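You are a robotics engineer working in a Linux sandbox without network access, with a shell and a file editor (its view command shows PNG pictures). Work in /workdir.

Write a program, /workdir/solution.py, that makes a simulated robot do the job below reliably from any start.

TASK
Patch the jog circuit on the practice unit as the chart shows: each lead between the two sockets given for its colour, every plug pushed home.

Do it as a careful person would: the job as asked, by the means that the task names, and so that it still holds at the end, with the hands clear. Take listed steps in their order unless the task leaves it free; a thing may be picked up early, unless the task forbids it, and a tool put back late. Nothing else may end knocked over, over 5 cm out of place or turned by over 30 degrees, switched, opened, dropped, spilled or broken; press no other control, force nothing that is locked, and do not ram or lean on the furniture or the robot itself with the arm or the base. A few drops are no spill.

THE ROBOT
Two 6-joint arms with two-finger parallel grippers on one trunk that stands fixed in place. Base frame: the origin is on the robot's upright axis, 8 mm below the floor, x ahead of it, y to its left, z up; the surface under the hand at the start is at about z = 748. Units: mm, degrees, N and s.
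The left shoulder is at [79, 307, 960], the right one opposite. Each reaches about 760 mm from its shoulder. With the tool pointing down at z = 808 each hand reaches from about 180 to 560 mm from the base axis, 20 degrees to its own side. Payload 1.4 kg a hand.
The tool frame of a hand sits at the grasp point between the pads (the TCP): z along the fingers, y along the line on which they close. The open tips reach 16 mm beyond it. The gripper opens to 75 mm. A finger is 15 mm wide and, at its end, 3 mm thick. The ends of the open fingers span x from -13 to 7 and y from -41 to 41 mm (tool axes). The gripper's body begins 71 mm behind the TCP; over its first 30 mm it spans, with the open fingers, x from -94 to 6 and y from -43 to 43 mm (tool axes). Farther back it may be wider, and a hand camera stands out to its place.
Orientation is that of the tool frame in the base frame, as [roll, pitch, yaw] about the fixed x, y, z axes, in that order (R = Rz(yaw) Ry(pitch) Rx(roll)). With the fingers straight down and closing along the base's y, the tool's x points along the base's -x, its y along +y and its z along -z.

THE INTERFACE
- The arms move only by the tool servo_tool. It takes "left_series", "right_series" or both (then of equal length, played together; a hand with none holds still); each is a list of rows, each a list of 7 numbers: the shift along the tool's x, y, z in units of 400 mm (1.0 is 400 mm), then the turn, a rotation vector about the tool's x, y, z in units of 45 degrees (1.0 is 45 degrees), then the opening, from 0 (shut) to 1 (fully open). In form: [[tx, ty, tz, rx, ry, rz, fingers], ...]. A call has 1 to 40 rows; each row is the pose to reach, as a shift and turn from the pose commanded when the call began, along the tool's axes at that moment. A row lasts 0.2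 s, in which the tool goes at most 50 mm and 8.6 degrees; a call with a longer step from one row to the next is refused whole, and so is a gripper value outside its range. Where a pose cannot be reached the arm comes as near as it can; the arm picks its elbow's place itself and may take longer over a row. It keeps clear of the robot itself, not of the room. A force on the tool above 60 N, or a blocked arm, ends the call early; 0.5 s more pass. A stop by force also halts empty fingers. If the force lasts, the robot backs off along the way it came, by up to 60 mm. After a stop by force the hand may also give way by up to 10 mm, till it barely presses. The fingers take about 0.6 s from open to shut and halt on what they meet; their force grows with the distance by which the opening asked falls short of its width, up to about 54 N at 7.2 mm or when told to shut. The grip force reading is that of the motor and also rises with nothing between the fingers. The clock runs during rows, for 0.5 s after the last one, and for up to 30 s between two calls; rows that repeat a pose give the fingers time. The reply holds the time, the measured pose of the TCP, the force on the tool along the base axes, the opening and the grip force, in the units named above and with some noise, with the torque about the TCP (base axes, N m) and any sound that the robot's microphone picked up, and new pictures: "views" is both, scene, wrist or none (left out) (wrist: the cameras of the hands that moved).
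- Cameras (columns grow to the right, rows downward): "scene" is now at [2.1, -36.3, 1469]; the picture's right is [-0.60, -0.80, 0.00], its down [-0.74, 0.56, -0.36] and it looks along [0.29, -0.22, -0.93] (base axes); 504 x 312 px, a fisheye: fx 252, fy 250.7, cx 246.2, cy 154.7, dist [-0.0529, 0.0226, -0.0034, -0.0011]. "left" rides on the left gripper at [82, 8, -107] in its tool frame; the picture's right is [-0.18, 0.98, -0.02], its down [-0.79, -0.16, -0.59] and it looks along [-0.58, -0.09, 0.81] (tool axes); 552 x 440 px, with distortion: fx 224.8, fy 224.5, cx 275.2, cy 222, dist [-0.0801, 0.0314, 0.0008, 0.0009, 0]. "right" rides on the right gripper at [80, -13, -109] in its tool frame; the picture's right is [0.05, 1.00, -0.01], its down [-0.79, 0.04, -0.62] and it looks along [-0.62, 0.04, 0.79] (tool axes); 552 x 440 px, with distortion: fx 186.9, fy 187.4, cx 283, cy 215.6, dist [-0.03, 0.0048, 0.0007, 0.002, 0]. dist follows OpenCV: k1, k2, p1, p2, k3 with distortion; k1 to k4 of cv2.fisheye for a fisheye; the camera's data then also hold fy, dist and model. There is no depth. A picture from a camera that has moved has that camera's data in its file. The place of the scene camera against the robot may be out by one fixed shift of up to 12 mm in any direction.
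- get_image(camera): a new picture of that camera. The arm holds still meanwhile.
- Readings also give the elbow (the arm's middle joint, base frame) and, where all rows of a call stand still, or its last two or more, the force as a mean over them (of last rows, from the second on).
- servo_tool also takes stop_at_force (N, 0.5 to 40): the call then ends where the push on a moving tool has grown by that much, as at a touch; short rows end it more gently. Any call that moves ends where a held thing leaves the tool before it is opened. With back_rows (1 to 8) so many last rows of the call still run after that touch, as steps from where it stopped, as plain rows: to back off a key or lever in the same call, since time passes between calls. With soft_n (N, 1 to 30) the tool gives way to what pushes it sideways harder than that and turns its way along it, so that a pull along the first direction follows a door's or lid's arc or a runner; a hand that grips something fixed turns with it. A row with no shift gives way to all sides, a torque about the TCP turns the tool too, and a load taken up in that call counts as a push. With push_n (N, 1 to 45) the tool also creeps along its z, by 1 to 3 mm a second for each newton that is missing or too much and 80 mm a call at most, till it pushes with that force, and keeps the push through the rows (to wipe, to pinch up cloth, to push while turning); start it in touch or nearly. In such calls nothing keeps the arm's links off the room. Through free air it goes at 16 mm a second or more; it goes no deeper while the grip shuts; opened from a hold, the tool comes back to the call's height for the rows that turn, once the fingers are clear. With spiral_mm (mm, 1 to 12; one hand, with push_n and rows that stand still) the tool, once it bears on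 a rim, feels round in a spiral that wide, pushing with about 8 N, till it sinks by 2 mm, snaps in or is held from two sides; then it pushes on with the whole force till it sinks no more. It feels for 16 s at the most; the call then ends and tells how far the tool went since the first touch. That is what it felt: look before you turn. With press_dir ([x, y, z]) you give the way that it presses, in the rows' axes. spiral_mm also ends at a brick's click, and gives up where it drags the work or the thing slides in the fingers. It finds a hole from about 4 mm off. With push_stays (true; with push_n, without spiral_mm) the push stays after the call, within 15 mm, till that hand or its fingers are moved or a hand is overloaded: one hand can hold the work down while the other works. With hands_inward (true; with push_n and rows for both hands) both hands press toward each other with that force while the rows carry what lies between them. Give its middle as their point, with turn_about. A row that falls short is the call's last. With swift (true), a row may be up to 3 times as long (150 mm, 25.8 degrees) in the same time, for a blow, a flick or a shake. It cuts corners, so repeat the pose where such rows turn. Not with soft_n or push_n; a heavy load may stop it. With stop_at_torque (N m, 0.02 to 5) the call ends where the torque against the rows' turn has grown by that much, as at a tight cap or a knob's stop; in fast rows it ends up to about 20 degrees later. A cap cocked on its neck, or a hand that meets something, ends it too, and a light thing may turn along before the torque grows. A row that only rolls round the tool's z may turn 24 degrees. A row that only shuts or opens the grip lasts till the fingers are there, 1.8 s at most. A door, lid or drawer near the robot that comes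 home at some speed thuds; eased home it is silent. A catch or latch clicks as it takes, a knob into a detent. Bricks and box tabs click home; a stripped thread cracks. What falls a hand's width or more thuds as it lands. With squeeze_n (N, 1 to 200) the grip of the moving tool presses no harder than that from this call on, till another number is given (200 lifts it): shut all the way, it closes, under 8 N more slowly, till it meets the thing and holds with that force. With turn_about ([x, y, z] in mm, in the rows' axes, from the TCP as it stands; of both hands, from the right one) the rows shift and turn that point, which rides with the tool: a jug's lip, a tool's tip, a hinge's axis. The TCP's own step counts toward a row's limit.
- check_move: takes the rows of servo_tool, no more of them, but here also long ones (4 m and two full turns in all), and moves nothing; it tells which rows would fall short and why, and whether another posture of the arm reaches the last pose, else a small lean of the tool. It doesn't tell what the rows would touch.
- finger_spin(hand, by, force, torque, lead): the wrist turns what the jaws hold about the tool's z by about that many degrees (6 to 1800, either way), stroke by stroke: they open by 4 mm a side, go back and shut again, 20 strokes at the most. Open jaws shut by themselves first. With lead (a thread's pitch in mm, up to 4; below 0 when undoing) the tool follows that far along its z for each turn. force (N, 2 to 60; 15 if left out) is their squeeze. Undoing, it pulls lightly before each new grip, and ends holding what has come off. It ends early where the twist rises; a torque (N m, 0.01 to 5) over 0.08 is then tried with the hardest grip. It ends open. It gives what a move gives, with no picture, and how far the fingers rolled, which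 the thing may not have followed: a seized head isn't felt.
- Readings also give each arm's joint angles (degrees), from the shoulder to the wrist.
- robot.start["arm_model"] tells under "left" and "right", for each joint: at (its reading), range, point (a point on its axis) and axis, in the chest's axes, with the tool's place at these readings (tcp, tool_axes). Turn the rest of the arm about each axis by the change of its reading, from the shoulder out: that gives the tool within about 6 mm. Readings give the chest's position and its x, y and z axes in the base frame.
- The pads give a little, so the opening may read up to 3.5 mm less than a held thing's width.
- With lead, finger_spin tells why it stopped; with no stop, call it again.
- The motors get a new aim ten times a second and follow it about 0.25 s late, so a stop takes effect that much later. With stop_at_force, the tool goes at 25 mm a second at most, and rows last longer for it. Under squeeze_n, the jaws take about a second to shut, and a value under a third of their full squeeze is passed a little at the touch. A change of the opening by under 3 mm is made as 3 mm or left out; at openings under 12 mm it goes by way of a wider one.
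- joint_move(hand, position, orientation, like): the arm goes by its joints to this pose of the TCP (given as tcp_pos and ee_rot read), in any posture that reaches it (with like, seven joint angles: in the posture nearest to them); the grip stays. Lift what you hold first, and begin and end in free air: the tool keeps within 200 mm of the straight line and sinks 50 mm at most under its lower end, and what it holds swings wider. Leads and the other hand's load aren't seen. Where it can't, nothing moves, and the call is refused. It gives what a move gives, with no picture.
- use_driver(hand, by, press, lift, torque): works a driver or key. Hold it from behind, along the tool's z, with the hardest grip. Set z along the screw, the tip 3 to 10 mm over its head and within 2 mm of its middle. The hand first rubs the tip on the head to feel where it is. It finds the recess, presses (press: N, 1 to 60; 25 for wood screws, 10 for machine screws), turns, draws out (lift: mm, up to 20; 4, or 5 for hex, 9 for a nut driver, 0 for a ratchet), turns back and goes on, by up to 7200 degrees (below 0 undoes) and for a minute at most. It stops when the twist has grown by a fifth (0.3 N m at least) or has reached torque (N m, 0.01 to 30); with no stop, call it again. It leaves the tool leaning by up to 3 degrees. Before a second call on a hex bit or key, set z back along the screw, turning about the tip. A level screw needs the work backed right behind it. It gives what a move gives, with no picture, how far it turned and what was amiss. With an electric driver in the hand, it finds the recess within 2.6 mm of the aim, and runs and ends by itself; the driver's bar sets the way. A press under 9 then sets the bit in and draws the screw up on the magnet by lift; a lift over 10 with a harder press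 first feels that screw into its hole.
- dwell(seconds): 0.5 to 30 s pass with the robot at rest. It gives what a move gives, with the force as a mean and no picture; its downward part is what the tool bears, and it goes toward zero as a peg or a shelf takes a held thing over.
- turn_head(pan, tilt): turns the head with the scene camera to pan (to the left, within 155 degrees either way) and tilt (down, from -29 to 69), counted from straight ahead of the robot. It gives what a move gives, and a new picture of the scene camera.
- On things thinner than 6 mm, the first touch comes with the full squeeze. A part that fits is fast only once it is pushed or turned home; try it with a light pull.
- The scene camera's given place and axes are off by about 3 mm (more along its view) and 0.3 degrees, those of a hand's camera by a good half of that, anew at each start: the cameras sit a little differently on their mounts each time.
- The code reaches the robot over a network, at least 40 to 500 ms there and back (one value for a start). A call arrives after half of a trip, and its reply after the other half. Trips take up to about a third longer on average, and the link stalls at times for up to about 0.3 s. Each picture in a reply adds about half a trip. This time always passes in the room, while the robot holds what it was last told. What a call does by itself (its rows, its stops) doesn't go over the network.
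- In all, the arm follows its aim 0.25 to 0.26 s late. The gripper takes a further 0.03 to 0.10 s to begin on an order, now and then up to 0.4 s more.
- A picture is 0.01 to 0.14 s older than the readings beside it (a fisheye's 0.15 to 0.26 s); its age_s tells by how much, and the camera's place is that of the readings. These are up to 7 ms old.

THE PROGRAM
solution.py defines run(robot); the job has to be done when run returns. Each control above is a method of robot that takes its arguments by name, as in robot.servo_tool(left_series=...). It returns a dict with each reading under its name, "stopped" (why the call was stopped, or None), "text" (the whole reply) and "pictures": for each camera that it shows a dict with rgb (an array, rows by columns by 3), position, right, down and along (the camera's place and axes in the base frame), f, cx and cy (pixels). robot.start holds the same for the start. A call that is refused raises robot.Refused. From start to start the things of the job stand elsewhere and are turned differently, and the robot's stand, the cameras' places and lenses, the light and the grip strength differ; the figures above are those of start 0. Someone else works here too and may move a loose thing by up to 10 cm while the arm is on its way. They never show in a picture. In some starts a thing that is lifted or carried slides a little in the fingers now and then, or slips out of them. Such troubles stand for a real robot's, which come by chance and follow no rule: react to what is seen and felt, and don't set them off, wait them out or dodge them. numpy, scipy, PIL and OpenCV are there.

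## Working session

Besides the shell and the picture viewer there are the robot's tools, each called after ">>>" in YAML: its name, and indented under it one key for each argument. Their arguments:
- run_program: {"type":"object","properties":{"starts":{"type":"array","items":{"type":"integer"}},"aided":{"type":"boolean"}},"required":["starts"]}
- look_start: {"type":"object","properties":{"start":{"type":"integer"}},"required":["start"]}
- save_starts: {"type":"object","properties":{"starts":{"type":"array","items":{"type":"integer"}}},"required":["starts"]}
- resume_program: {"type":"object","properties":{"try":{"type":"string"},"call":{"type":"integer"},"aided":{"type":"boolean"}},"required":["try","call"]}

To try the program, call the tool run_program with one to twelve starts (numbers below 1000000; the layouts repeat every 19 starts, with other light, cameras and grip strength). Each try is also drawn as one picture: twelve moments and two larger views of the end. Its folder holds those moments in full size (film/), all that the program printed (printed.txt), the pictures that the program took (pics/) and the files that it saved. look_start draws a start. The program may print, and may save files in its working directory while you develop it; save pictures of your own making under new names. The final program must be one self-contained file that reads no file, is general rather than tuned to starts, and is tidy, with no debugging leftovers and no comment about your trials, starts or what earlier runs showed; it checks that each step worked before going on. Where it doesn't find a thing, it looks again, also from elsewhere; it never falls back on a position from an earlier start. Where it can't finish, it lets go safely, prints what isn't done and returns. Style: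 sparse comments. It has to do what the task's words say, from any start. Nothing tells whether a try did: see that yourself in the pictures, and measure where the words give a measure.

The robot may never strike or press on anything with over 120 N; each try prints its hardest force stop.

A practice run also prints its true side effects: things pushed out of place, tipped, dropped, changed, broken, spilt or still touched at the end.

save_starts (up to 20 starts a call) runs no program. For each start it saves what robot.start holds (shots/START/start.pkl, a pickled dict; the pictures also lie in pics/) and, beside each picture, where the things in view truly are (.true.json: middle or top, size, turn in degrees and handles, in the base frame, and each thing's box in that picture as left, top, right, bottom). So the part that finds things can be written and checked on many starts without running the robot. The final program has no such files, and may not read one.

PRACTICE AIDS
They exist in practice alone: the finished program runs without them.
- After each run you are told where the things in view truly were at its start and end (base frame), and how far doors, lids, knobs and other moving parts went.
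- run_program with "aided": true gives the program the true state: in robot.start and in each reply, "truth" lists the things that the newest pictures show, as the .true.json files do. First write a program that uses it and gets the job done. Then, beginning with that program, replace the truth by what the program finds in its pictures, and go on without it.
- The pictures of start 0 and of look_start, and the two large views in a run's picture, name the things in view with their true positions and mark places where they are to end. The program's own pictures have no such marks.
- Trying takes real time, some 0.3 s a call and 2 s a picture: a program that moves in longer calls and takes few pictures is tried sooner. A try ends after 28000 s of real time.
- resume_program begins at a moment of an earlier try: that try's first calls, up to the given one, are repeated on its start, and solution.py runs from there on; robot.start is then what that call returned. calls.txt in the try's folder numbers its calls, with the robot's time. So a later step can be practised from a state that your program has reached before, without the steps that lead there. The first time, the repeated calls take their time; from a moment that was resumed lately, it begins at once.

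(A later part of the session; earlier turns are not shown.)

```bash
cd /workdir; mkdir -p v; cat > mont.py <<'E'
import cv2,sys,numpy as np
def mont(ims,cols,out,scale=1):
    h=max(i.shape[0] for i in ims); w=max(i.shape[1] for i in ims)
    rows=(len(ims)+cols-1)//cols
    M=np.zeros((rows*h,cols*w,3),np.uint8)
    for k,i in enumerate(ims):
        M[k//cols*h:k//cols*h+i.shape[0],k%cols*w:k%cols*w+i.shape[1]]=i
    if scale!=1: M=cv2.resize(M,None,fx=scale,fy=scale,interpolation=cv2.INTER_CUBIC if scale>1 else cv2.INTER_AREA)
    cv2.imwrite(out,M)
if __name__=='__main__':
    mont([cv2.imread(f) for f in sys.argv[4:]],int(sys.argv[2]),sys.argv[1],float(sys.argv[3]))
E
python3 mont.py v/a.png 3 1.3 shots/{0,1,2,3,4,5,6,7,8,9,10,11}/pics/000_scene.png
python3 mont.py v/b.png 1 3 shots/0/pics/000_scene.png
python3 mont.py v/c.png 1 3 shots/0/pics/000_left.png
python3 - <<'E'
import json,pickle
for s in range(19):
    t=json.load(open(f'shots/{s}/pics/000_scene.true.json'))['things']
    st=pickle.load(open(f'shots/{s}/start.pkl','rb'))
    print('==',s,st['left_tcp_pos'],st['right_tcp_pos'],st['head pan, tilt'],[ (round(p['f']),p['rgb'].shape[:2]) for p in st['pictures'].values()])
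    for x in t:
        if 'lead' in x['name']: continue
        print('   ',x['name'],x['centre'],x.get('size'),x.get('yaw'),x.get('foot_top_z'))
E
```

```text
== 0 [298.9, 399.6, 1004.8] [316.0, -236.3, 1028.8] [-37.0, 68.8] [(252, (312, 504)), (187, (440, 552)), (225, (440, 552))]
    red practice plug [533.0, 101.0, 754.0] [13.0, 13.0, 49.0] 80.0 [748.0, 761.0]
    red practice plug [541.0, 150.0, 754.0] [13.0, 13.0, 49.0] 80.0 [748.0, 761.0]
    yellow practice plug [364.0, 114.0, 754.0] [13.0, 13.0, 49.0] -9.0 [748.0, 761.0]
    yellow practice plug [413.0, 106.0, 754.0] [13.0, 13.0, 49.0] -9.0 [748.0, 761.0]
    green practice plug [537.0, -404.0, 754.0] [13.0, 13.0, 49.0] -119.0 [748.0, 761.0]
    green practice plug [513.0, -447.0, 754.0] [13.0, 13.0, 49.0] -119.0 [748.0, 761.0]
    blue practice plug [362.0, -344.0, 754.0] [13.0, 13.0, 49.0] 8.0 [748.0, 761.0]
    blue practice plug [412.0, -337.0, 754.0] [13.0, 13.0, 49.0] 8.0 [748.0, 761.0]
    practice stop button [533.0, -222.0, 852.0] None None None
    practice start button [531.0, -301.0, 852.0] None None None
    practice unit [520.0, -143.0, 810.0] [412.0, 125.0, 125.0] -92.0 [748.0, 873.0]
    folded blue work t-shirt [560.0, 385.0, 776.0] [286.0, 372.0, 20.0] -91.0 [764.0, 789.0]
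== 1 [249.9, 474.2, 1005.4] [270.1, -447.6, 1000.7] [24.4, 64.0] [(258, (312, 504)), (212, (440, 552)), (222, (440, 552))]
    yellow practice plug [326.0, 290.0, 755.0] [12.0, 12.0, 44.0] 1.0 [749.0, 761.0]
    yellow practice plug [376.0, 291.0, 755.0] [12.0, 12.0, 44.0] 1.0 [749.0, 761.0]
    green practice plug [451.0, -197.0, 755.0] [12.0, 12.0, 44.0] -85.0 [749.0, 761.0]
    green practice plug [456.0, -246.0, 755.0] [12.0, 12.0, 44.0] -85.0 [749.0, 761.0]
    blue practice plug [370.0, -152.0, 755.0] [12.0, 12.0, 44.0] 32.0 [747.0, 764.0]
    blue practice plug [412.0, -125.0, 755.0] [12.0, 12.0, 44.0] 33.0 [747.0, 764.0]
    red coil [313.0, -637.0, 774.0] [49.0, 49.0, 49.0] 135.0 [749.0, 798.0]
    folded blue work t-shirt [483.0, 573.0, 778.0] [286.0, 372.0, 20.0] -83.0 [766.0, 791.0]
    folded blue work t-shirt [491.0, 565.0, 759.0] [286.0, 372.0, 20.0] -86.0 [746.0, 771.0]
    practice start button [525.0, -121.0, 844.0] None None None
== 2 [281.7, 430.8, 1002.7] [235.2, -488.0, 1002.9] [-15.2, 47.8] [(236, (312, 504)), (215, (440, 552)), (236, (440, 552))]
    red practice plug [533.0, 185.0, 754.0] [12.0, 12.0, 45.0] 114.0 [748.0, 760.0]
    red practice plug [512.0, 230.0, 754.0] [12.0, 12.0, 45.0] 114.0 [748.0, 760.0]
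    yellow practice plug [411.0, 193.0, 754.0] [12.0, 12.0, 45.0] 20.0 [748.0, 760.0]
    yellow practice plug [458.0, 210.0, 754.0] [12.0, 12.0, 45.0] 20.0 [748.0, 760.0]
    green practice plug [466.0, -373.0, 754.0] [12.0, 12.0, 45.0] -108.0 [748.0, 760.0]
    blue practice plug [374.0, -292.0, 754.0] [12.0, 12.0, 45.0] -9.0 [748.0, 760.0]
    blue practice plug [423.0, -299.0, 754.0] [12.0, 12.0, 45.0] -9.0 [748.0, 760.0]
    red coil [150.0, -732.0, 775.0] [54.0, 54.0, 54.0] -178.0 [748.0, 803.0]
    folded blue work t-shirt [588.0, 462.0, 777.0] [286.0, 372.0, 20.0] -92.0 [764.0, 790.0]
    folded blue work t-shirt [595.0, 453.0, 757.0] [286.0, 372.0, 20.0] -95.0 [745.0, 770.0]
    practice start button [534.0, -234.0, 845.0] None None None
== 3 [337.1, 294.2, 990.6] [294.0, -411.9, 989.8] [21.1, 60.8] [(248, (312, 504)), (210, (440, 552)), (210, (440, 552))]
    red practice plug [470.0, 396.0, 739.0] [13.0, 13.0, 49.0] 106.0 [732.0, 745.0]
    red practice plug [456.0, 444.0, 739.0] [13.0, 13.0, 49.0] 106.0 [732.0, 745.0]
    yellow practice plug [361.0, 360.0, 739.0] [13.0, 13.0, 49.0] 5.0 [732.0, 745.0]
    yellow practice plug [411.0, 364.0, 739.0] [13.0, 13.0, 49.0] 5.0 [732.0, 745.0]
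    green practice plug [530.0, -142.0, 739.0] [13.0, 13.0, 49.0] -104.0 [732.0, 745.0]
    green practice plug [517.0, -191.0, 739.0] [13.0, 13.0, 49.0] -104.0 [732.0, 745.0]
    blue practice plug [345.0, -86.0, 739.0] [13.0, 13.0, 49.0] -6.0 [732.0, 745.0]
    blue practice plug [395.0, -91.0, 739.0] [13.0, 13.0, 49.0] -6.0 [732.0, 745.0]
    red coil [206.0, -489.0, 758.0] [51.0, 51.0, 51.0] -177.0 [732.0, 783.0]
    practice unit [515.0, 123.0, 794.0] [409.0, 124.0, 124.0] -90.0 [732.0, 856.0]
    practice stop button [530.0, 44.0, 836.0] None None None
    practice start button [530.0, -34.0, 836.0] None None None
== 4 [298.6, 147.2, 1025.2] [260.7, -464.3, 994.1] [-7.8, 58.6] [(236, (312, 504)), (212, (440, 552)), (207, (440, 552))]
    red practice plug [633.0, 261.0, 746.0] [11.0, 11.0, 43.0] 125.0 [741.0, 752.0]
    yellow practice plug [393.0, 186.0, 746.0] [11.0, 11.0, 43.0] 1.0 [741.0, 752.0]
    yellow practice plug [443.0, 187.0, 746.0] [11.0, 11.0, 43.0] 1.0 [741.0, 752.0]
    green practice plug [577.0, -268.0, 746.0] [11.0, 11.0, 43.0] -105.0 [741.0, 752.0]
    blue practice plug [436.0, -268.0, 746.0] [11.0, 11.0, 43.0] -3.0 [741.0, 752.0]
    blue practice plug [486.0, -270.0, 746.0] [11.0, 11.0, 43.0] -3.0 [741.0, 752.0]
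    red coil [287.0, -701.0, 766.0] [50.0, 50.0, 50.0] -166.0 [741.0, 791.0]
    practice unit [570.0, 19.0, 796.0] [366.0, 111.0, 111.0] -95.0 [741.0, 852.0]
    practice stop button [577.0, -52.0, 834.0] None None None
== 5 [178.3, 531.6, 1007.4] [400.0, -300.0, 884.0] [1.9, 46.4] [(260, (312, 504)), (207, (440, 552)), (211, (440, 552))]
    red practice plug [495.0, 499.0, 755.0] [13.0, 13.0, 50.0] 112.0 [748.0, 761.0]
    red practice plug [476.0, 546.0, 755.0] [13.0, 13.0, 50.0] 112.0 [748.0, 761.0]
    yellow practice plug [377.0, 488.0, 755.0] [13.0, 13.0, 50.0] 9.0 [748.0, 761.0]
    yellow practice plug [426.0, 496.0, 755.0] [13.0, 13.0, 50.0] 9.0 [748.0, 761.0]
    green practice plug [521.0, -35.0, 755.0] [13.0, 13.0, 50.0] -86.0 [748.0, 761.0]
    green practice plug [524.0, -85.0, 755.0] [13.0, 13.0, 50.0] -86.0 [748.0, 761.0]
    blue practice plug [399.0, 94.0, 755.0] [13.0, 13.0, 50.0] 32.0 [748.0, 761.0]
    blue practice plug [441.0, 120.0, 755.0] [13.0, 13.0, 50.0] 32.0 [748.0, 761.0]
    red coil [234.0, -411.0, 776.0] [56.0, 56.0, 56.0] 150.0 [748.0, 804.0]
    practice start button [608.0, 78.0, 855.0] None None None
== 6 [315.1, 238.9, 1003.1] [273.4, -9.1, 1003.3] [10.5, 44.3] [(259, (312, 504)), (183, (440, 552)), (239, (440, 552))]
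    red practice plug [362.0, 394.0, 749.0] [13.0, 13.0, 51.0] 88.0 [742.0, 756.0]
    red practice plug [364.0, 444.0, 749.0] [13.0, 13.0, 51.0] 88.0 [742.0, 756.0]
    yellow practice plug [357.0, 307.0, 749.0] [13.0, 13.0, 51.0] -18.0 [742.0, 756.0]
    yellow practice plug [405.0, 292.0, 749.0] [13.0, 13.0, 51.0] -18.0 [742.0, 756.0]
    green practice plug [483.0, -82.0, 749.0] [13.0, 13.0, 51.0] -92.0 [742.0, 756.0]
    green practice plug [481.0, -132.0, 749.0] [13.0, 13.0, 51.0] -92.0 [742.0, 756.0]
    blue practice plug [342.0, -99.0, 749.0] [13.0, 13.0, 51.0] -5.0 [742.0, 756.0]
    blue practice plug [392.0, -104.0, 749.0] [13.0, 13.0, 51.0] -5.0 [742.0, 756.0]
    practice unit [510.0, 174.0, 807.0] [427.0, 129.0, 129.0] -87.0 [742.0, 872.0]
    practice stop button [531.0, 93.0, 851.0] None None None
    practice start button [535.0, 11.0, 851.0] None None None
== 7 [257.5, 92.1, 1022.9] [298.7, -148.5, 990.3] [20.0, 48.3] [(237, (312, 504)), (181, (440, 552)), (258, (440, 552))]
    red practice plug [495.0, 293.0, 740.0] [12.0, 12.0, 46.0] 118.0 [734.0, 746.0]
    red practice plug [471.0, 337.0, 740.0] [12.0, 12.0, 46.0] 118.0 [734.0, 746.0]
    yellow practice plug [374.0, 164.0, 740.0] [12.0, 12.0, 46.0] 6.0 [734.0, 746.0]
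    yellow practice plug [424.0, 169.0, 740.0] [12.0, 12.0, 46.0] 6.0 [734.0, 746.0]
    green practice plug [468.0, -203.0, 740.0] [12.0, 12.0, 46.0] -57.0 [734.0, 746.0]
    green practice plug [495.0, -245.0, 740.0] [12.0, 12.0, 46.0] -57.0 [734.0, 746.0]
    blue practice plug [367.0, -171.0, 740.0] [12.0, 12.0, 46.0] 31.0 [734.0, 746.0]
    blue practice plug [409.0, -145.0, 740.0] [12.0, 12.0, 46.0] 31.0 [734.0, 746.0]
    practice start button [527.0, -128.0, 833.0] None None None
    practice stop button [537.0, -54.0, 833.0] None None None
    practice unit [533.0, 22.0, 793.0] [389.0, 118.0, 118.0] -98.0 [734.0, 852.0]
== 8 [247.7, 478.1, 1001.2] [272.5, -444.2, 999.1] [3.1, 49.9] [(265, (312, 504)), (195, (440, 552)), (217, (440, 552))]
    yellow practice plug [433.0, 311.0, 750.0] [13.0, 13.0, 48.0] -18.0 [743.0, 756.0]
    yellow practice plug [481.0, 296.0, 750.0] [13.0, 13.0, 48.0] -18.0 [743.0, 756.0]
    blue practice plug [411.0, -231.0, 750.0] [13.0, 13.0, 48.0] -16.0 [743.0, 756.0]
    blue practice plug [459.0, -245.0, 750.0] [13.0, 13.0, 48.0] -16.0 [743.0, 756.0]
    red coil [274.0, -639.0, 768.0] [49.0, 49.0, 49.0] 156.0 [743.0, 793.0]
    folded blue work t-shirt [612.0, 581.0, 772.0] [286.0, 372.0, 20.0] -90.0 [759.0, 785.0]
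    folded blue work t-shirt [620.0, 572.0, 752.0] [286.0, 372.0, 20.0] -93.0 [740.0, 765.0]
== 9 [243.5, 483.2, 998.2] [275.0, -438.9, 997.3] [7.1, 68.8] [(255, (312, 504)), (290, (440, 552)), (225, (440, 552))]
    red practice plug [448.0, 311.0, 746.0] [13.0, 13.0, 50.0] 99.0 [740.0, 753.0]
    red practice plug [439.0, 361.0, 746.0] [13.0, 13.0, 50.0] 99.0 [740.0, 753.0]
    yellow practice plug [401.0, 233.0, 746.0] [13.0, 13.0, 50.0] -22.0 [740.0, 753.0]
    yellow practice plug [446.0, 212.0, 746.0] [13.0, 13.0, 50.0] -24.0 [740.0, 753.0]
    green practice plug [504.0, -195.0, 746.0] [13.0, 13.0, 50.0] -87.0 [740.0, 753.0]
    green practice plug [506.0, -244.0, 746.0] [13.0, 13.0, 50.0] -87.0 [740.0, 753.0]
    blue practice plug [348.0, -136.0, 746.0] [13.0, 13.0, 50.0] -8.0 [740.0, 753.0]
    blue practice plug [398.0, -145.0, 746.0] [13.0, 13.0, 50.0] -7.0 [740.0, 753.0]
    red coil [126.0, -607.0, 766.0] [52.0, 52.0, 52.0] 144.0 [740.0, 792.0]
    folded blue work t-shirt [604.0, 587.0, 768.0] [286.0, 372.0, 20.0] -94.0 [756.0, 781.0]
    folded blue work t-shirt [611.0, 578.0, 749.0] [286.0, 372.0, 20.0] -96.0 [736.0, 761.0]
== 10 [266.2, 451.4, 1025.7] [254.4, -471.7, 984.1] [8.5, 37.4] [(240, (312, 504)), (202, (440, 552)), (186, (440, 552))]
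    red practice plug [563.0, 211.0, 737.0] [12.0, 12.0, 44.0] 124.0 [731.0, 743.0]
    red practice plug [534.0, 253.0, 737.0] [12.0, 12.0, 44.0] 124.0 [731.0, 743.0]
    yellow practice plug [428.0, 227.0, 737.0] [12.0, 12.0, 44.0] -3.0 [731.0, 743.0]
    yellow practice plug [478.0, 224.0, 737.0] [12.0, 12.0, 44.0] -3.0 [731.0, 743.0]
    blue practice plug [424.0, -304.0, 737.0] [12.0, 12.0, 44.0] 5.0 [731.0, 743.0]
    blue practice plug [473.0, -300.0, 737.0] [12.0, 12.0, 44.0] 5.0 [731.0, 743.0]
    red coil [212.0, -638.0, 759.0] [54.0, 54.0, 54.0] 151.0 [732.0, 786.0]
    folded blue work t-shirt [601.0, 512.0, 760.0] [286.0, 372.0, 20.0] -90.0 [748.0, 773.0]
    folded blue work t-shirt [609.0, 503.0, 741.0] [286.0, 372.0, 20.0] -93.0 [728.0, 753.0]
== 11 [302.4, 139.8, 990.9] [316.0, -111.5, 990.9] [-0.5, 53.4] [(253, (312, 504)), (218, (440, 552)), (197, (440, 552))]
    red practice plug [476.0, 330.0, 741.0] [12.0, 12.0, 46.0] 100.0 [735.0, 747.0]
    red practice plug [468.0, 380.0, 741.0] [12.0, 12.0, 46.0] 100.0 [735.0, 747.0]
    yellow practice plug [361.0, 321.0, 741.0] [12.0, 12.0, 46.0] 0.0 [735.0, 747.0]
    yellow practice plug [412.0, 319.0, 741.0] [12.0, 12.0, 46.0] 1.0 [735.0, 747.0]
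    green practice plug [484.0, -202.0, 741.0] [12.0, 12.0, 46.0] -102.0 [735.0, 747.0]
    green practice plug [473.0, -251.0, 741.0] [12.0, 12.0, 46.0] -102.0 [735.0, 747.0]
    blue practice plug [363.0, -69.0, 741.0] [12.0, 12.0, 46.0] 5.0 [735.0, 747.0]
    blue practice plug [414.0, -62.0, 741.0] [12.0, 12.0, 46.0] 1.0 [735.0, 747.0]
    practice start button [527.0, -85.0, 833.0] None None None
    practice stop button [534.0, -11.0, 833.0] None None None
    practice unit [527.0, 65.0, 793.0] [387.0, 117.0, 117.0] -96.0 [735.0, 852.0]
== 12 [312.1, 242.0, 1005.7] [293.6, -407.4, 1002.7] [30.9, 45.8] [(239, (312, 504)), (203, (440, 552)), (248, (440, 552))]
    red practice plug [574.0, 405.0, 752.0] [13.0, 13.0, 50.0] 102.0 [746.0, 759.0]
    red practice plug [563.0, 453.0, 752.0] [13.0, 13.0, 50.0] 102.0 [746.0, 759.0]
    yellow practice plug [419.0, 381.0, 752.0] [13.0, 13.0, 50.0] -13.0 [746.0, 759.0]
    yellow practice plug [467.0, 370.0, 752.0] [13.0, 13.0, 50.0] -13.0 [746.0, 759.0]
    green practice plug [512.0, -124.0, 752.0] [13.0, 13.0, 50.0] -93.0 [746.0, 759.0]
    green practice plug [509.0, -174.0, 752.0] [13.0, 13.0, 50.0] -93.0 [746.0, 759.0]
    blue practice plug [414.0, -5.0, 752.0] [13.0, 13.0, 50.0] -8.0 [746.0, 759.0]
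    blue practice plug [464.0, -12.0, 752.0] [13.0, 13.0, 50.0] -8.0 [746.0, 759.0]
    red coil [212.0, -475.0, 772.0] [52.0, 52.0, 52.0] 106.0 [746.0, 798.0]
    practice unit [579.0, 137.0, 809.0] [419.0, 127.0, 127.0] -96.0 [746.0, 873.0]
    practice stop button [586.0, 55.0, 852.0] None None None
    practice start button [577.0, -25.0, 852.0] None None None
== 13 [311.8, 118.9, 1002.7] [309.5, -127.3, 1002.8] [-11.4, 56.5] [(263, (312, 504)), (197, (440, 552)), (242, (440, 552))]
    red practice plug [357.0, 230.0, 749.0] [13.0, 13.0, 50.0] 67.0 [743.0, 756.0]
    red practice plug [376.0, 276.0, 749.0] [13.0, 13.0, 50.0] 67.0 [743.0, 756.0]
    yellow practice plug [306.0, 150.0, 749.0] [13.0, 13.0, 50.0] -21.0 [743.0, 756.0]
    yellow practice plug [353.0, 132.0, 749.0] [13.0, 13.0, 50.0] -21.0 [743.0, 756.0]
    green practice plug [515.0, -281.0, 749.0] [13.0, 13.0, 50.0] -91.0 [743.0, 756.0]
    green practice plug [514.0, -331.0, 749.0] [13.0, 13.0, 50.0] -91.0 [743.0, 756.0]
    blue practice plug [360.0, -202.0, 749.0] [13.0, 13.0, 50.0] 27.0 [743.0, 756.0]
    blue practice plug [404.0, -179.0, 749.0] [13.0, 13.0, 50.0] 27.0 [743.0, 756.0]
    practice stop button [561.0, -95.0, 849.0] None None None
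    practice start button [574.0, -175.0, 849.0] None None None
    practice unit [533.0, -18.0, 806.0] [420.0, 127.0, 127.0] -81.0 [743.0, 870.0]
    folded blue work t-shirt [430.0, 497.0, 771.0] [286.0, 372.0, 20.0] -83.0 [759.0, 784.0]
== 14 [281.6, 430.4, 995.1] [290.5, -164.7, 996.3] [-23.6, 49.2] [(236, (312, 504)), (222, (440, 552)), (178, (440, 552))]
    red practice plug [522.0, 185.0, 747.0] [12.0, 12.0, 45.0] 77.0 [741.0, 753.0]
    red practice plug [533.0, 234.0, 747.0] [12.0, 12.0, 45.0] 77.0 [741.0, 753.0]
    yellow practice plug [392.0, 175.0, 747.0] [12.0, 12.0, 45.0] 13.0 [741.0, 753.0]
    yellow practice plug [441.0, 186.0, 747.0] [12.0, 12.0, 45.0] 13.0 [741.0, 753.0]
    green practice plug [524.0, -337.0, 747.0] [12.0, 12.0, 45.0] -123.0 [741.0, 753.0]
    green practice plug [497.0, -379.0, 747.0] [12.0, 12.0, 45.0] -123.0 [741.0, 753.0]
    blue practice plug [412.0, -262.0, 747.0] [12.0, 12.0, 45.0] 15.0 [741.0, 753.0]
    blue practice plug [460.0, -248.0, 747.0] [12.0, 12.0, 45.0] 15.0 [741.0, 753.0]
    practice stop button [581.0, -152.0, 838.0] None None None
    practice start button [588.0, -225.0, 838.0] None None None
    practice unit [560.0, -81.0, 799.0] [380.0, 115.0, 115.0] -85.0 [741.0, 856.0]
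    folded blue work t-shirt [580.0, 456.0, 770.0] [286.0, 372.0, 20.0] -89.0 [757.0, 783.0]
== 15 [297.8, 402.5, 1000.6] [328.4, -218.9, 1002.2] [-16.7, 68.8] [(269, (312, 504)), (238, (440, 552)), (202, (440, 552))]
    red practice plug [557.0, 122.0, 748.0] [13.0, 13.0, 50.0] 76.0 [742.0, 755.0]
    red practice plug [569.0, 171.0, 748.0] [13.0, 13.0, 50.0] 76.0 [742.0, 755.0]
    yellow practice plug [383.0, 117.0, 748.0] [13.0, 13.0, 50.0] -16.0 [742.0, 755.0]
    yellow practice plug [431.0, 103.0, 748.0] [13.0, 13.0, 50.0] -16.0 [742.0, 755.0]
    green practice plug [395.0, -403.0, 748.0] [13.0, 13.0, 50.0] -93.0 [742.0, 755.0]
    green practice plug [392.0, -452.0, 748.0] [13.0, 13.0, 50.0] -93.0 [742.0, 755.0]
    blue practice plug [339.0, -295.0, 748.0] [13.0, 13.0, 50.0] -7.0 [742.0, 755.0]
    blue practice plug [389.0, -303.0, 748.0] [13.0, 13.0, 50.0] -7.0 [742.0, 755.0]
    practice stop button [560.0, -231.0, 850.0] None None None
    practice start button [566.0, -312.0, 850.0] None None None
    practice unit [538.0, -151.0, 806.0] [425.0, 129.0, 129.0] -86.0 [742.0, 870.0]
    folded blue work t-shirt [572.0, 391.0, 770.0] [286.0, 372.0, 20.0] -93.0 [758.0, 783.0]
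== 16 [299.6, 355.9, 1031.1] [399.4, -301.1, 884.2] [42.5, 45.4] [(244, (312, 504)), (179, (440, 552)), (185, (440, 552))]
    red practice plug [243.0, 545.0, 753.0] [12.0, 12.0, 45.0] 170.0 [747.0, 759.0]
    red practice plug [194.0, 554.0, 753.0] [12.0, 12.0, 45.0] 170.0 [747.0, 759.0]
    yellow practice plug [204.0, 328.0, 753.0] [12.0, 12.0, 45.0] 49.0 [747.0, 759.0]
    yellow practice plug [240.0, 363.0, 753.0] [12.0, 12.0, 45.0] 41.0 [747.0, 759.0]
    green practice plug [545.0, 174.0, 753.0] [12.0, 12.0, 45.0] -17.0 [747.0, 759.0]
    green practice plug [593.0, 160.0, 753.0] [12.0, 12.0, 45.0] -17.0 [747.0, 759.0]
    blue practice plug [425.0, 159.0, 753.0] [12.0, 12.0, 45.0] 30.0 [746.0, 759.0]
    red coil [610.0, -386.0, 773.0] [54.0, 54.0, 54.0] -146.0 [747.0, 800.0]
    practice stop button [489.0, 379.0, 843.0] None None None
    practice unit [421.0, 407.0, 804.0] [379.0, 115.0, 115.0] -33.0 [747.0, 862.0]
    practice start button [550.0, 340.0, 843.0] None None None
    wiring chart [594.0, 529.0, 882.0] [428.0, 196.0, 270.0] -40.0 [747.0, 1017.0]
== 17 [342.6, 246.5, 992.2] [269.7, -42.3, 992.2] [9.4, 68.8] [(266, (312, 504)), (189, (440, 552)), (224, (440, 552))]
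    red practice plug [465.0, 348.0, 743.0] [12.0, 12.0, 45.0] 90.0 [737.0, 749.0]
    red practice plug [466.0, 398.0, 743.0] [12.0, 12.0, 45.0] 90.0 [737.0, 749.0]
    yellow practice plug [339.0, 324.0, 743.0] [12.0, 12.0, 45.0] 1.0 [737.0, 749.0]
    yellow practice plug [389.0, 324.0, 743.0] [12.0, 12.0, 45.0] 1.0 [737.0, 749.0]
    green practice plug [458.0, -173.0, 743.0] [12.0, 12.0, 45.0] -62.0 [737.0, 749.0]
    green practice plug [482.0, -217.0, 743.0] [12.0, 12.0, 45.0] -62.0 [737.0, 749.0]
    blue practice plug [378.0, -117.0, 743.0] [12.0, 12.0, 45.0] 21.0 [737.0, 749.0]
    blue practice plug [424.0, -99.0, 743.0] [12.0, 12.0, 45.0] 21.0 [737.0, 749.0]
    practice unit [524.0, 78.0, 794.0] [380.0, 115.0, 115.0] -78.0 [737.0, 852.0]
    practice stop button [553.0, 10.0, 833.0] None None None
    practice start button [568.0, -62.0, 833.0] None None None
== 18 [307.5, 300.2, 1033.6] [272.2, -398.3, 1034.6] [-53.5, 46.1] [(233, (312, 504)), (208, (440, 552)), (196, (440, 552))]
    red practice plug [574.0, -135.0, 742.0] [12.0, 12.0, 47.0] 28.0 [736.0, 749.0]
    red practice plug [618.0, -111.0, 742.0] [12.0, 12.0, 47.0] 28.0 [736.0, 749.0]
    yellow practice plug [434.0, -114.0, 742.0] [12.0, 12.0, 47.0] -83.0 [734.0, 751.0]
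    yellow practice plug [440.0, -163.0, 742.0] [12.0, 12.0, 47.0] -84.0 [734.0, 751.0]
    green practice plug [215.0, -503.0, 742.0] [12.0, 12.0, 47.0] -113.0 [736.0, 749.0]
    green practice plug [195.0, -549.0, 742.0] [12.0, 12.0, 47.0] -113.0 [736.0, 749.0]
    blue practice plug [181.0, -384.0, 742.0] [12.0, 12.0, 47.0] -27.0 [736.0, 749.0]
    blue practice plug [226.0, -407.0, 742.0] [12.0, 12.0, 47.0] -27.0 [736.0, 749.0]
    practice stop button [404.0, -469.0, 837.0] None None None
    practice start button [356.0, -528.0, 837.0] None None None
    practice unit [440.0, -400.0, 796.0] [395.0, 120.0, 120.0] -129.0 [736.0, 856.0]
    wiring chart [580.0, -551.0, 866.0] [412.0, 189.0, 260.0] -134.0 [736.0, 996.0]
```

View /workdir/v/a.png

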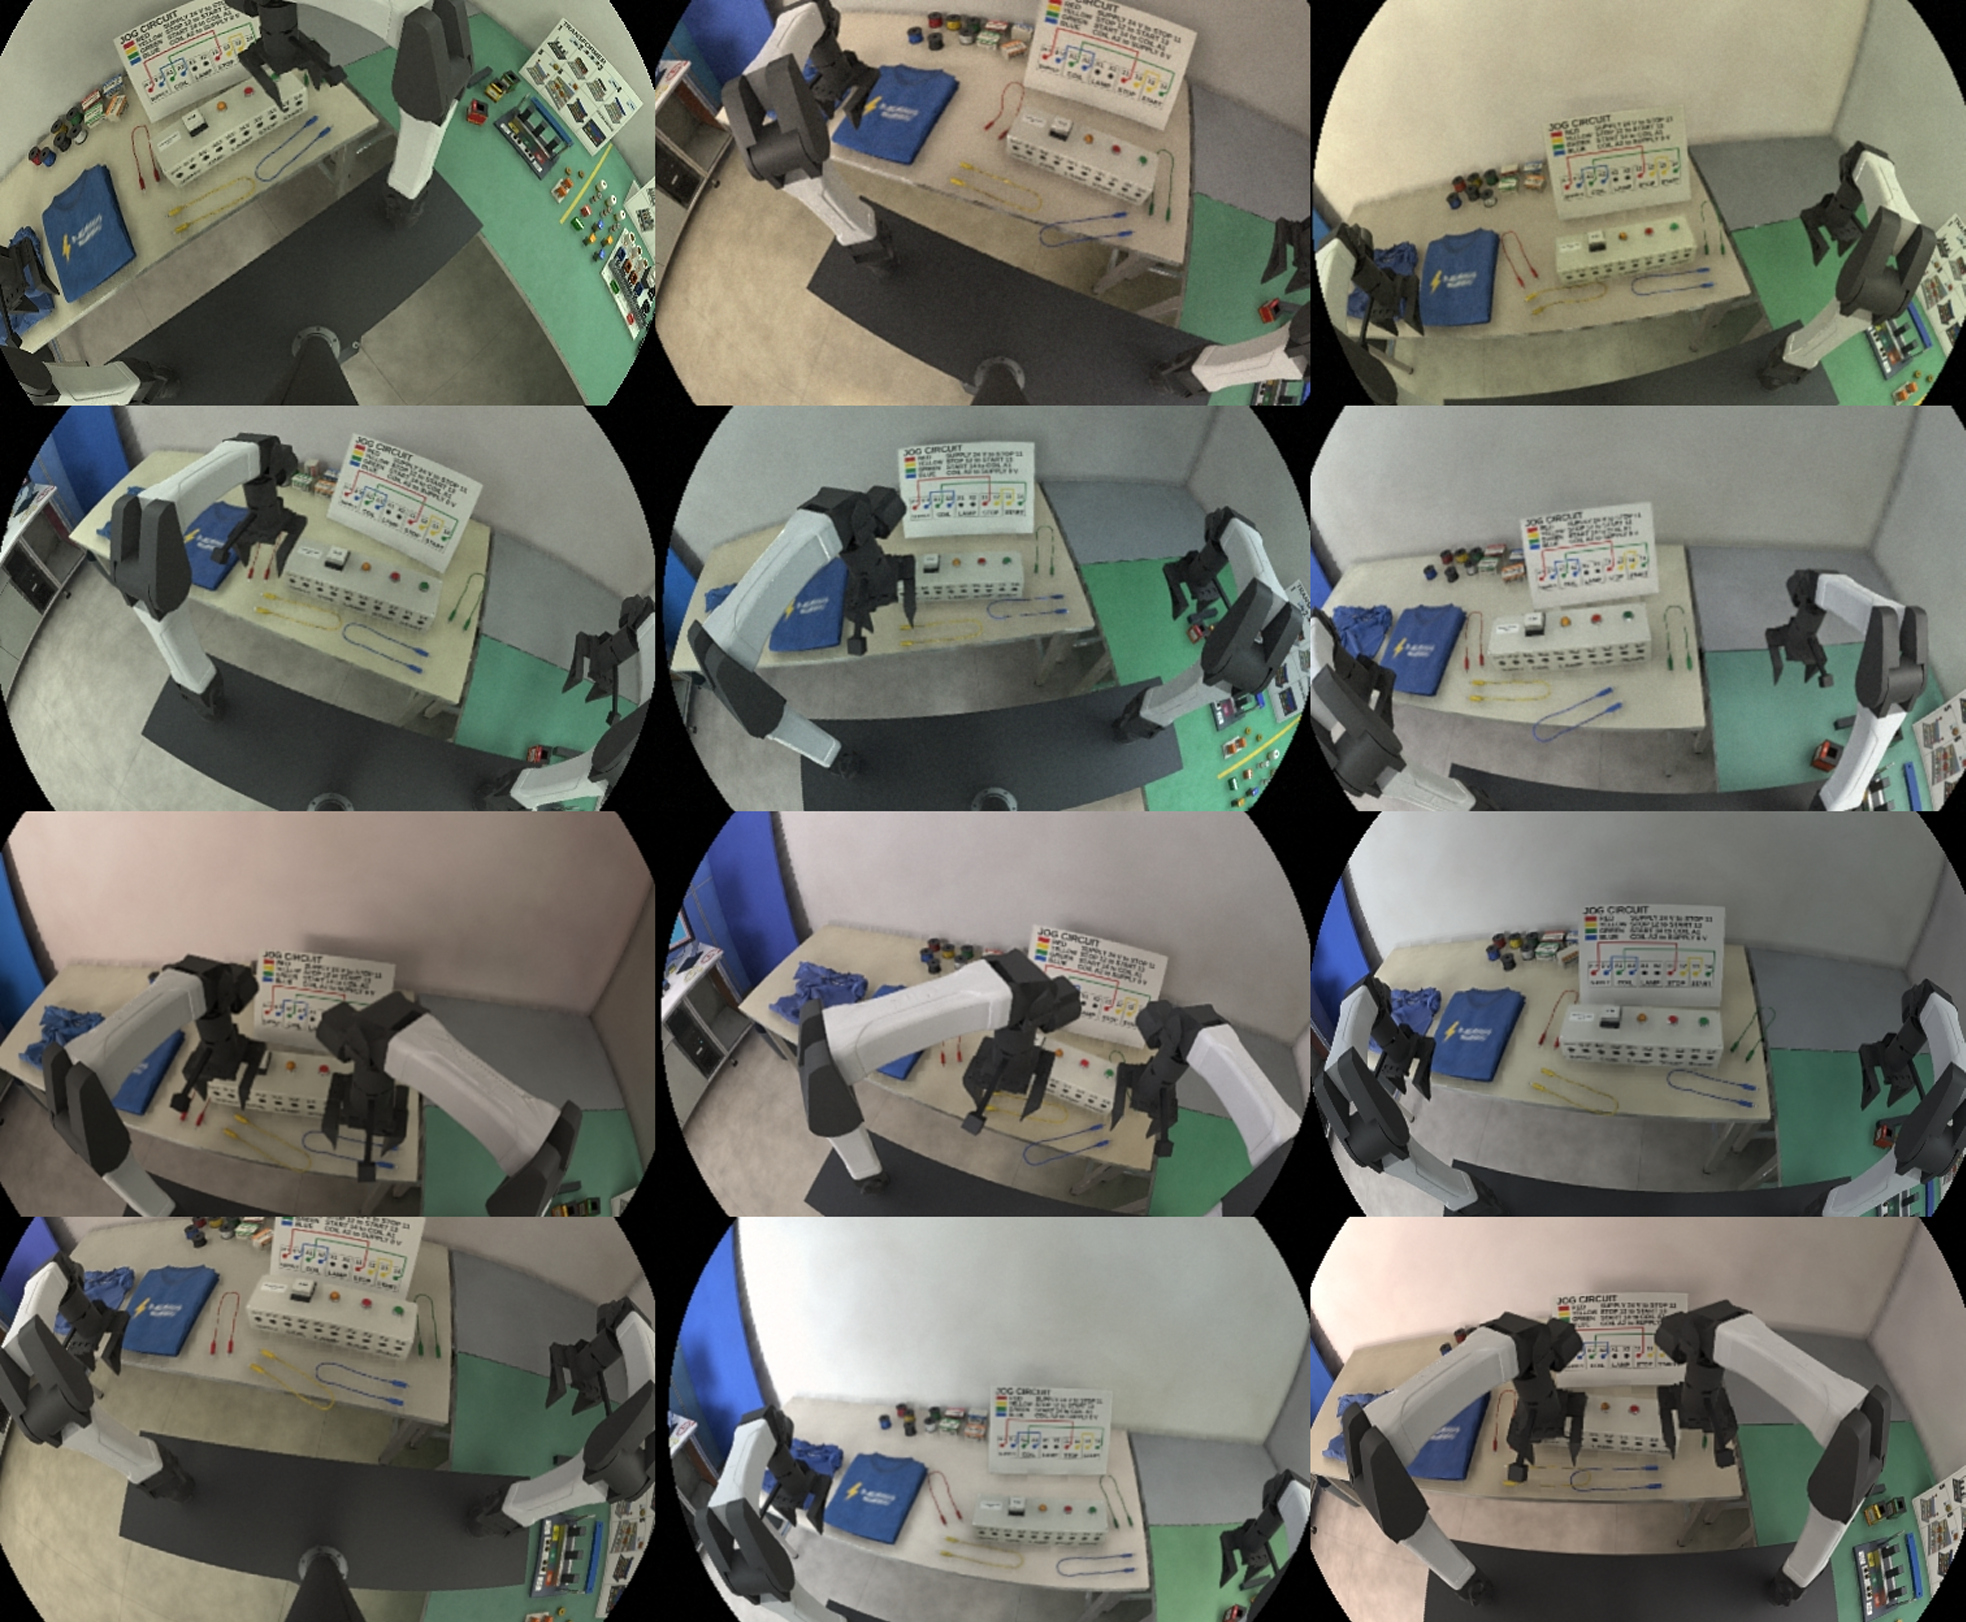

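View /workdir/v/b.png

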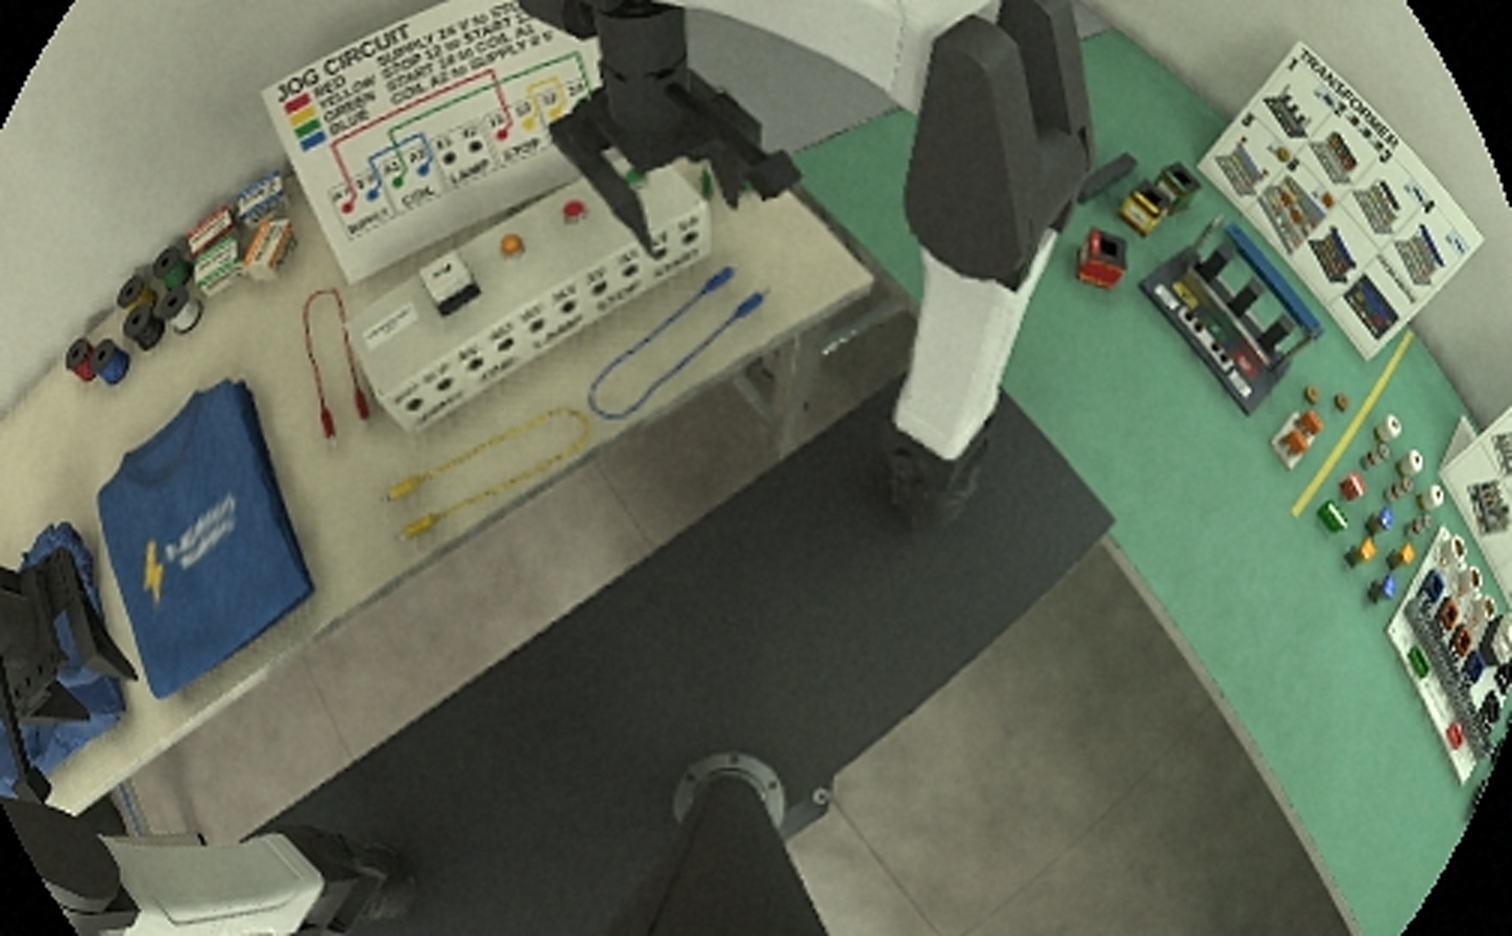

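View /workdir/v/c.png

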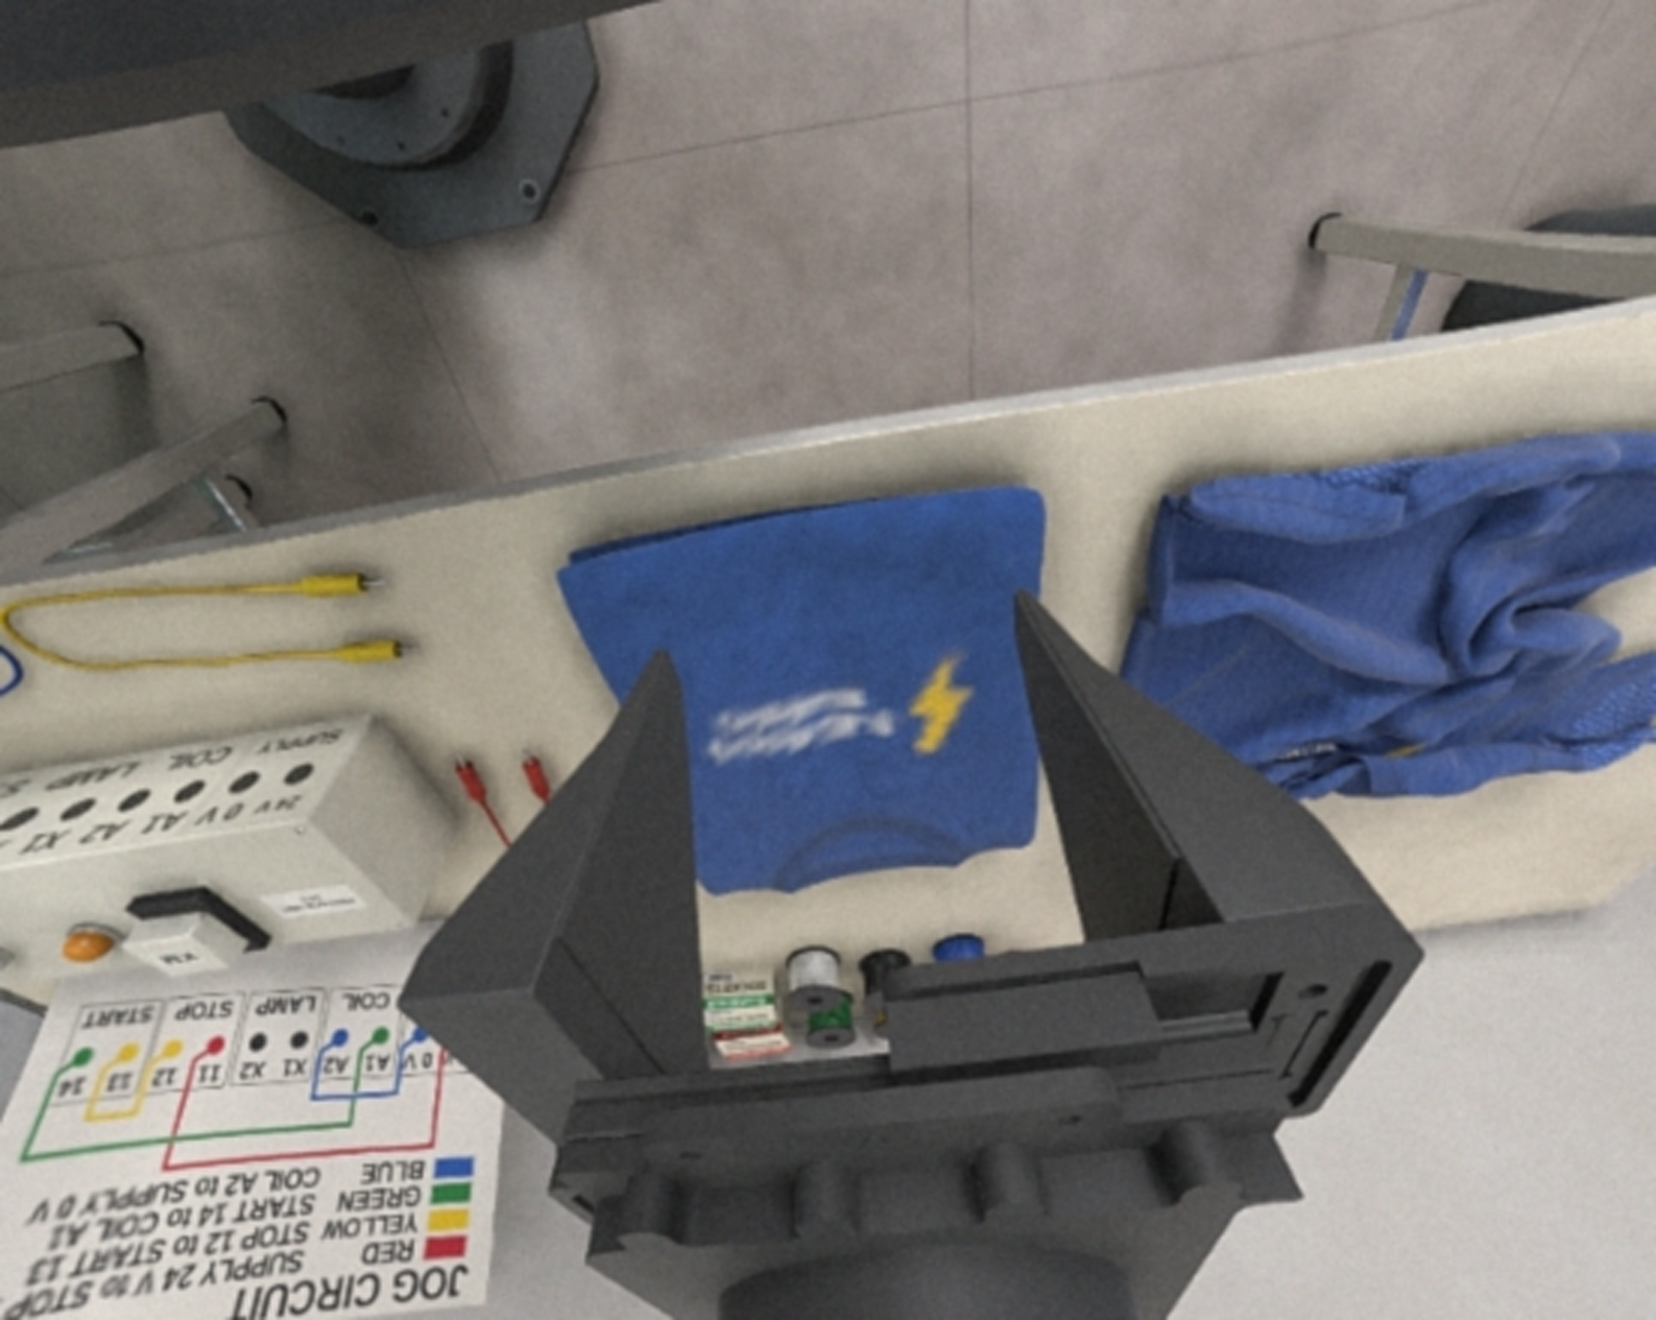

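```bash
cd /workdir; python3 mont.py v/a.png 3 1.3 shots/{12,13,14,15,16,17,18}/pics/000_scene.png
python3 mont.py v/b.png 3 1.2 shots/{6,7,11}/pics/000_left.png shots/{6,7,11}/pics/000_right.png shots/{13,17,4}/pics/000_left.png
```

```text
(no output)
```

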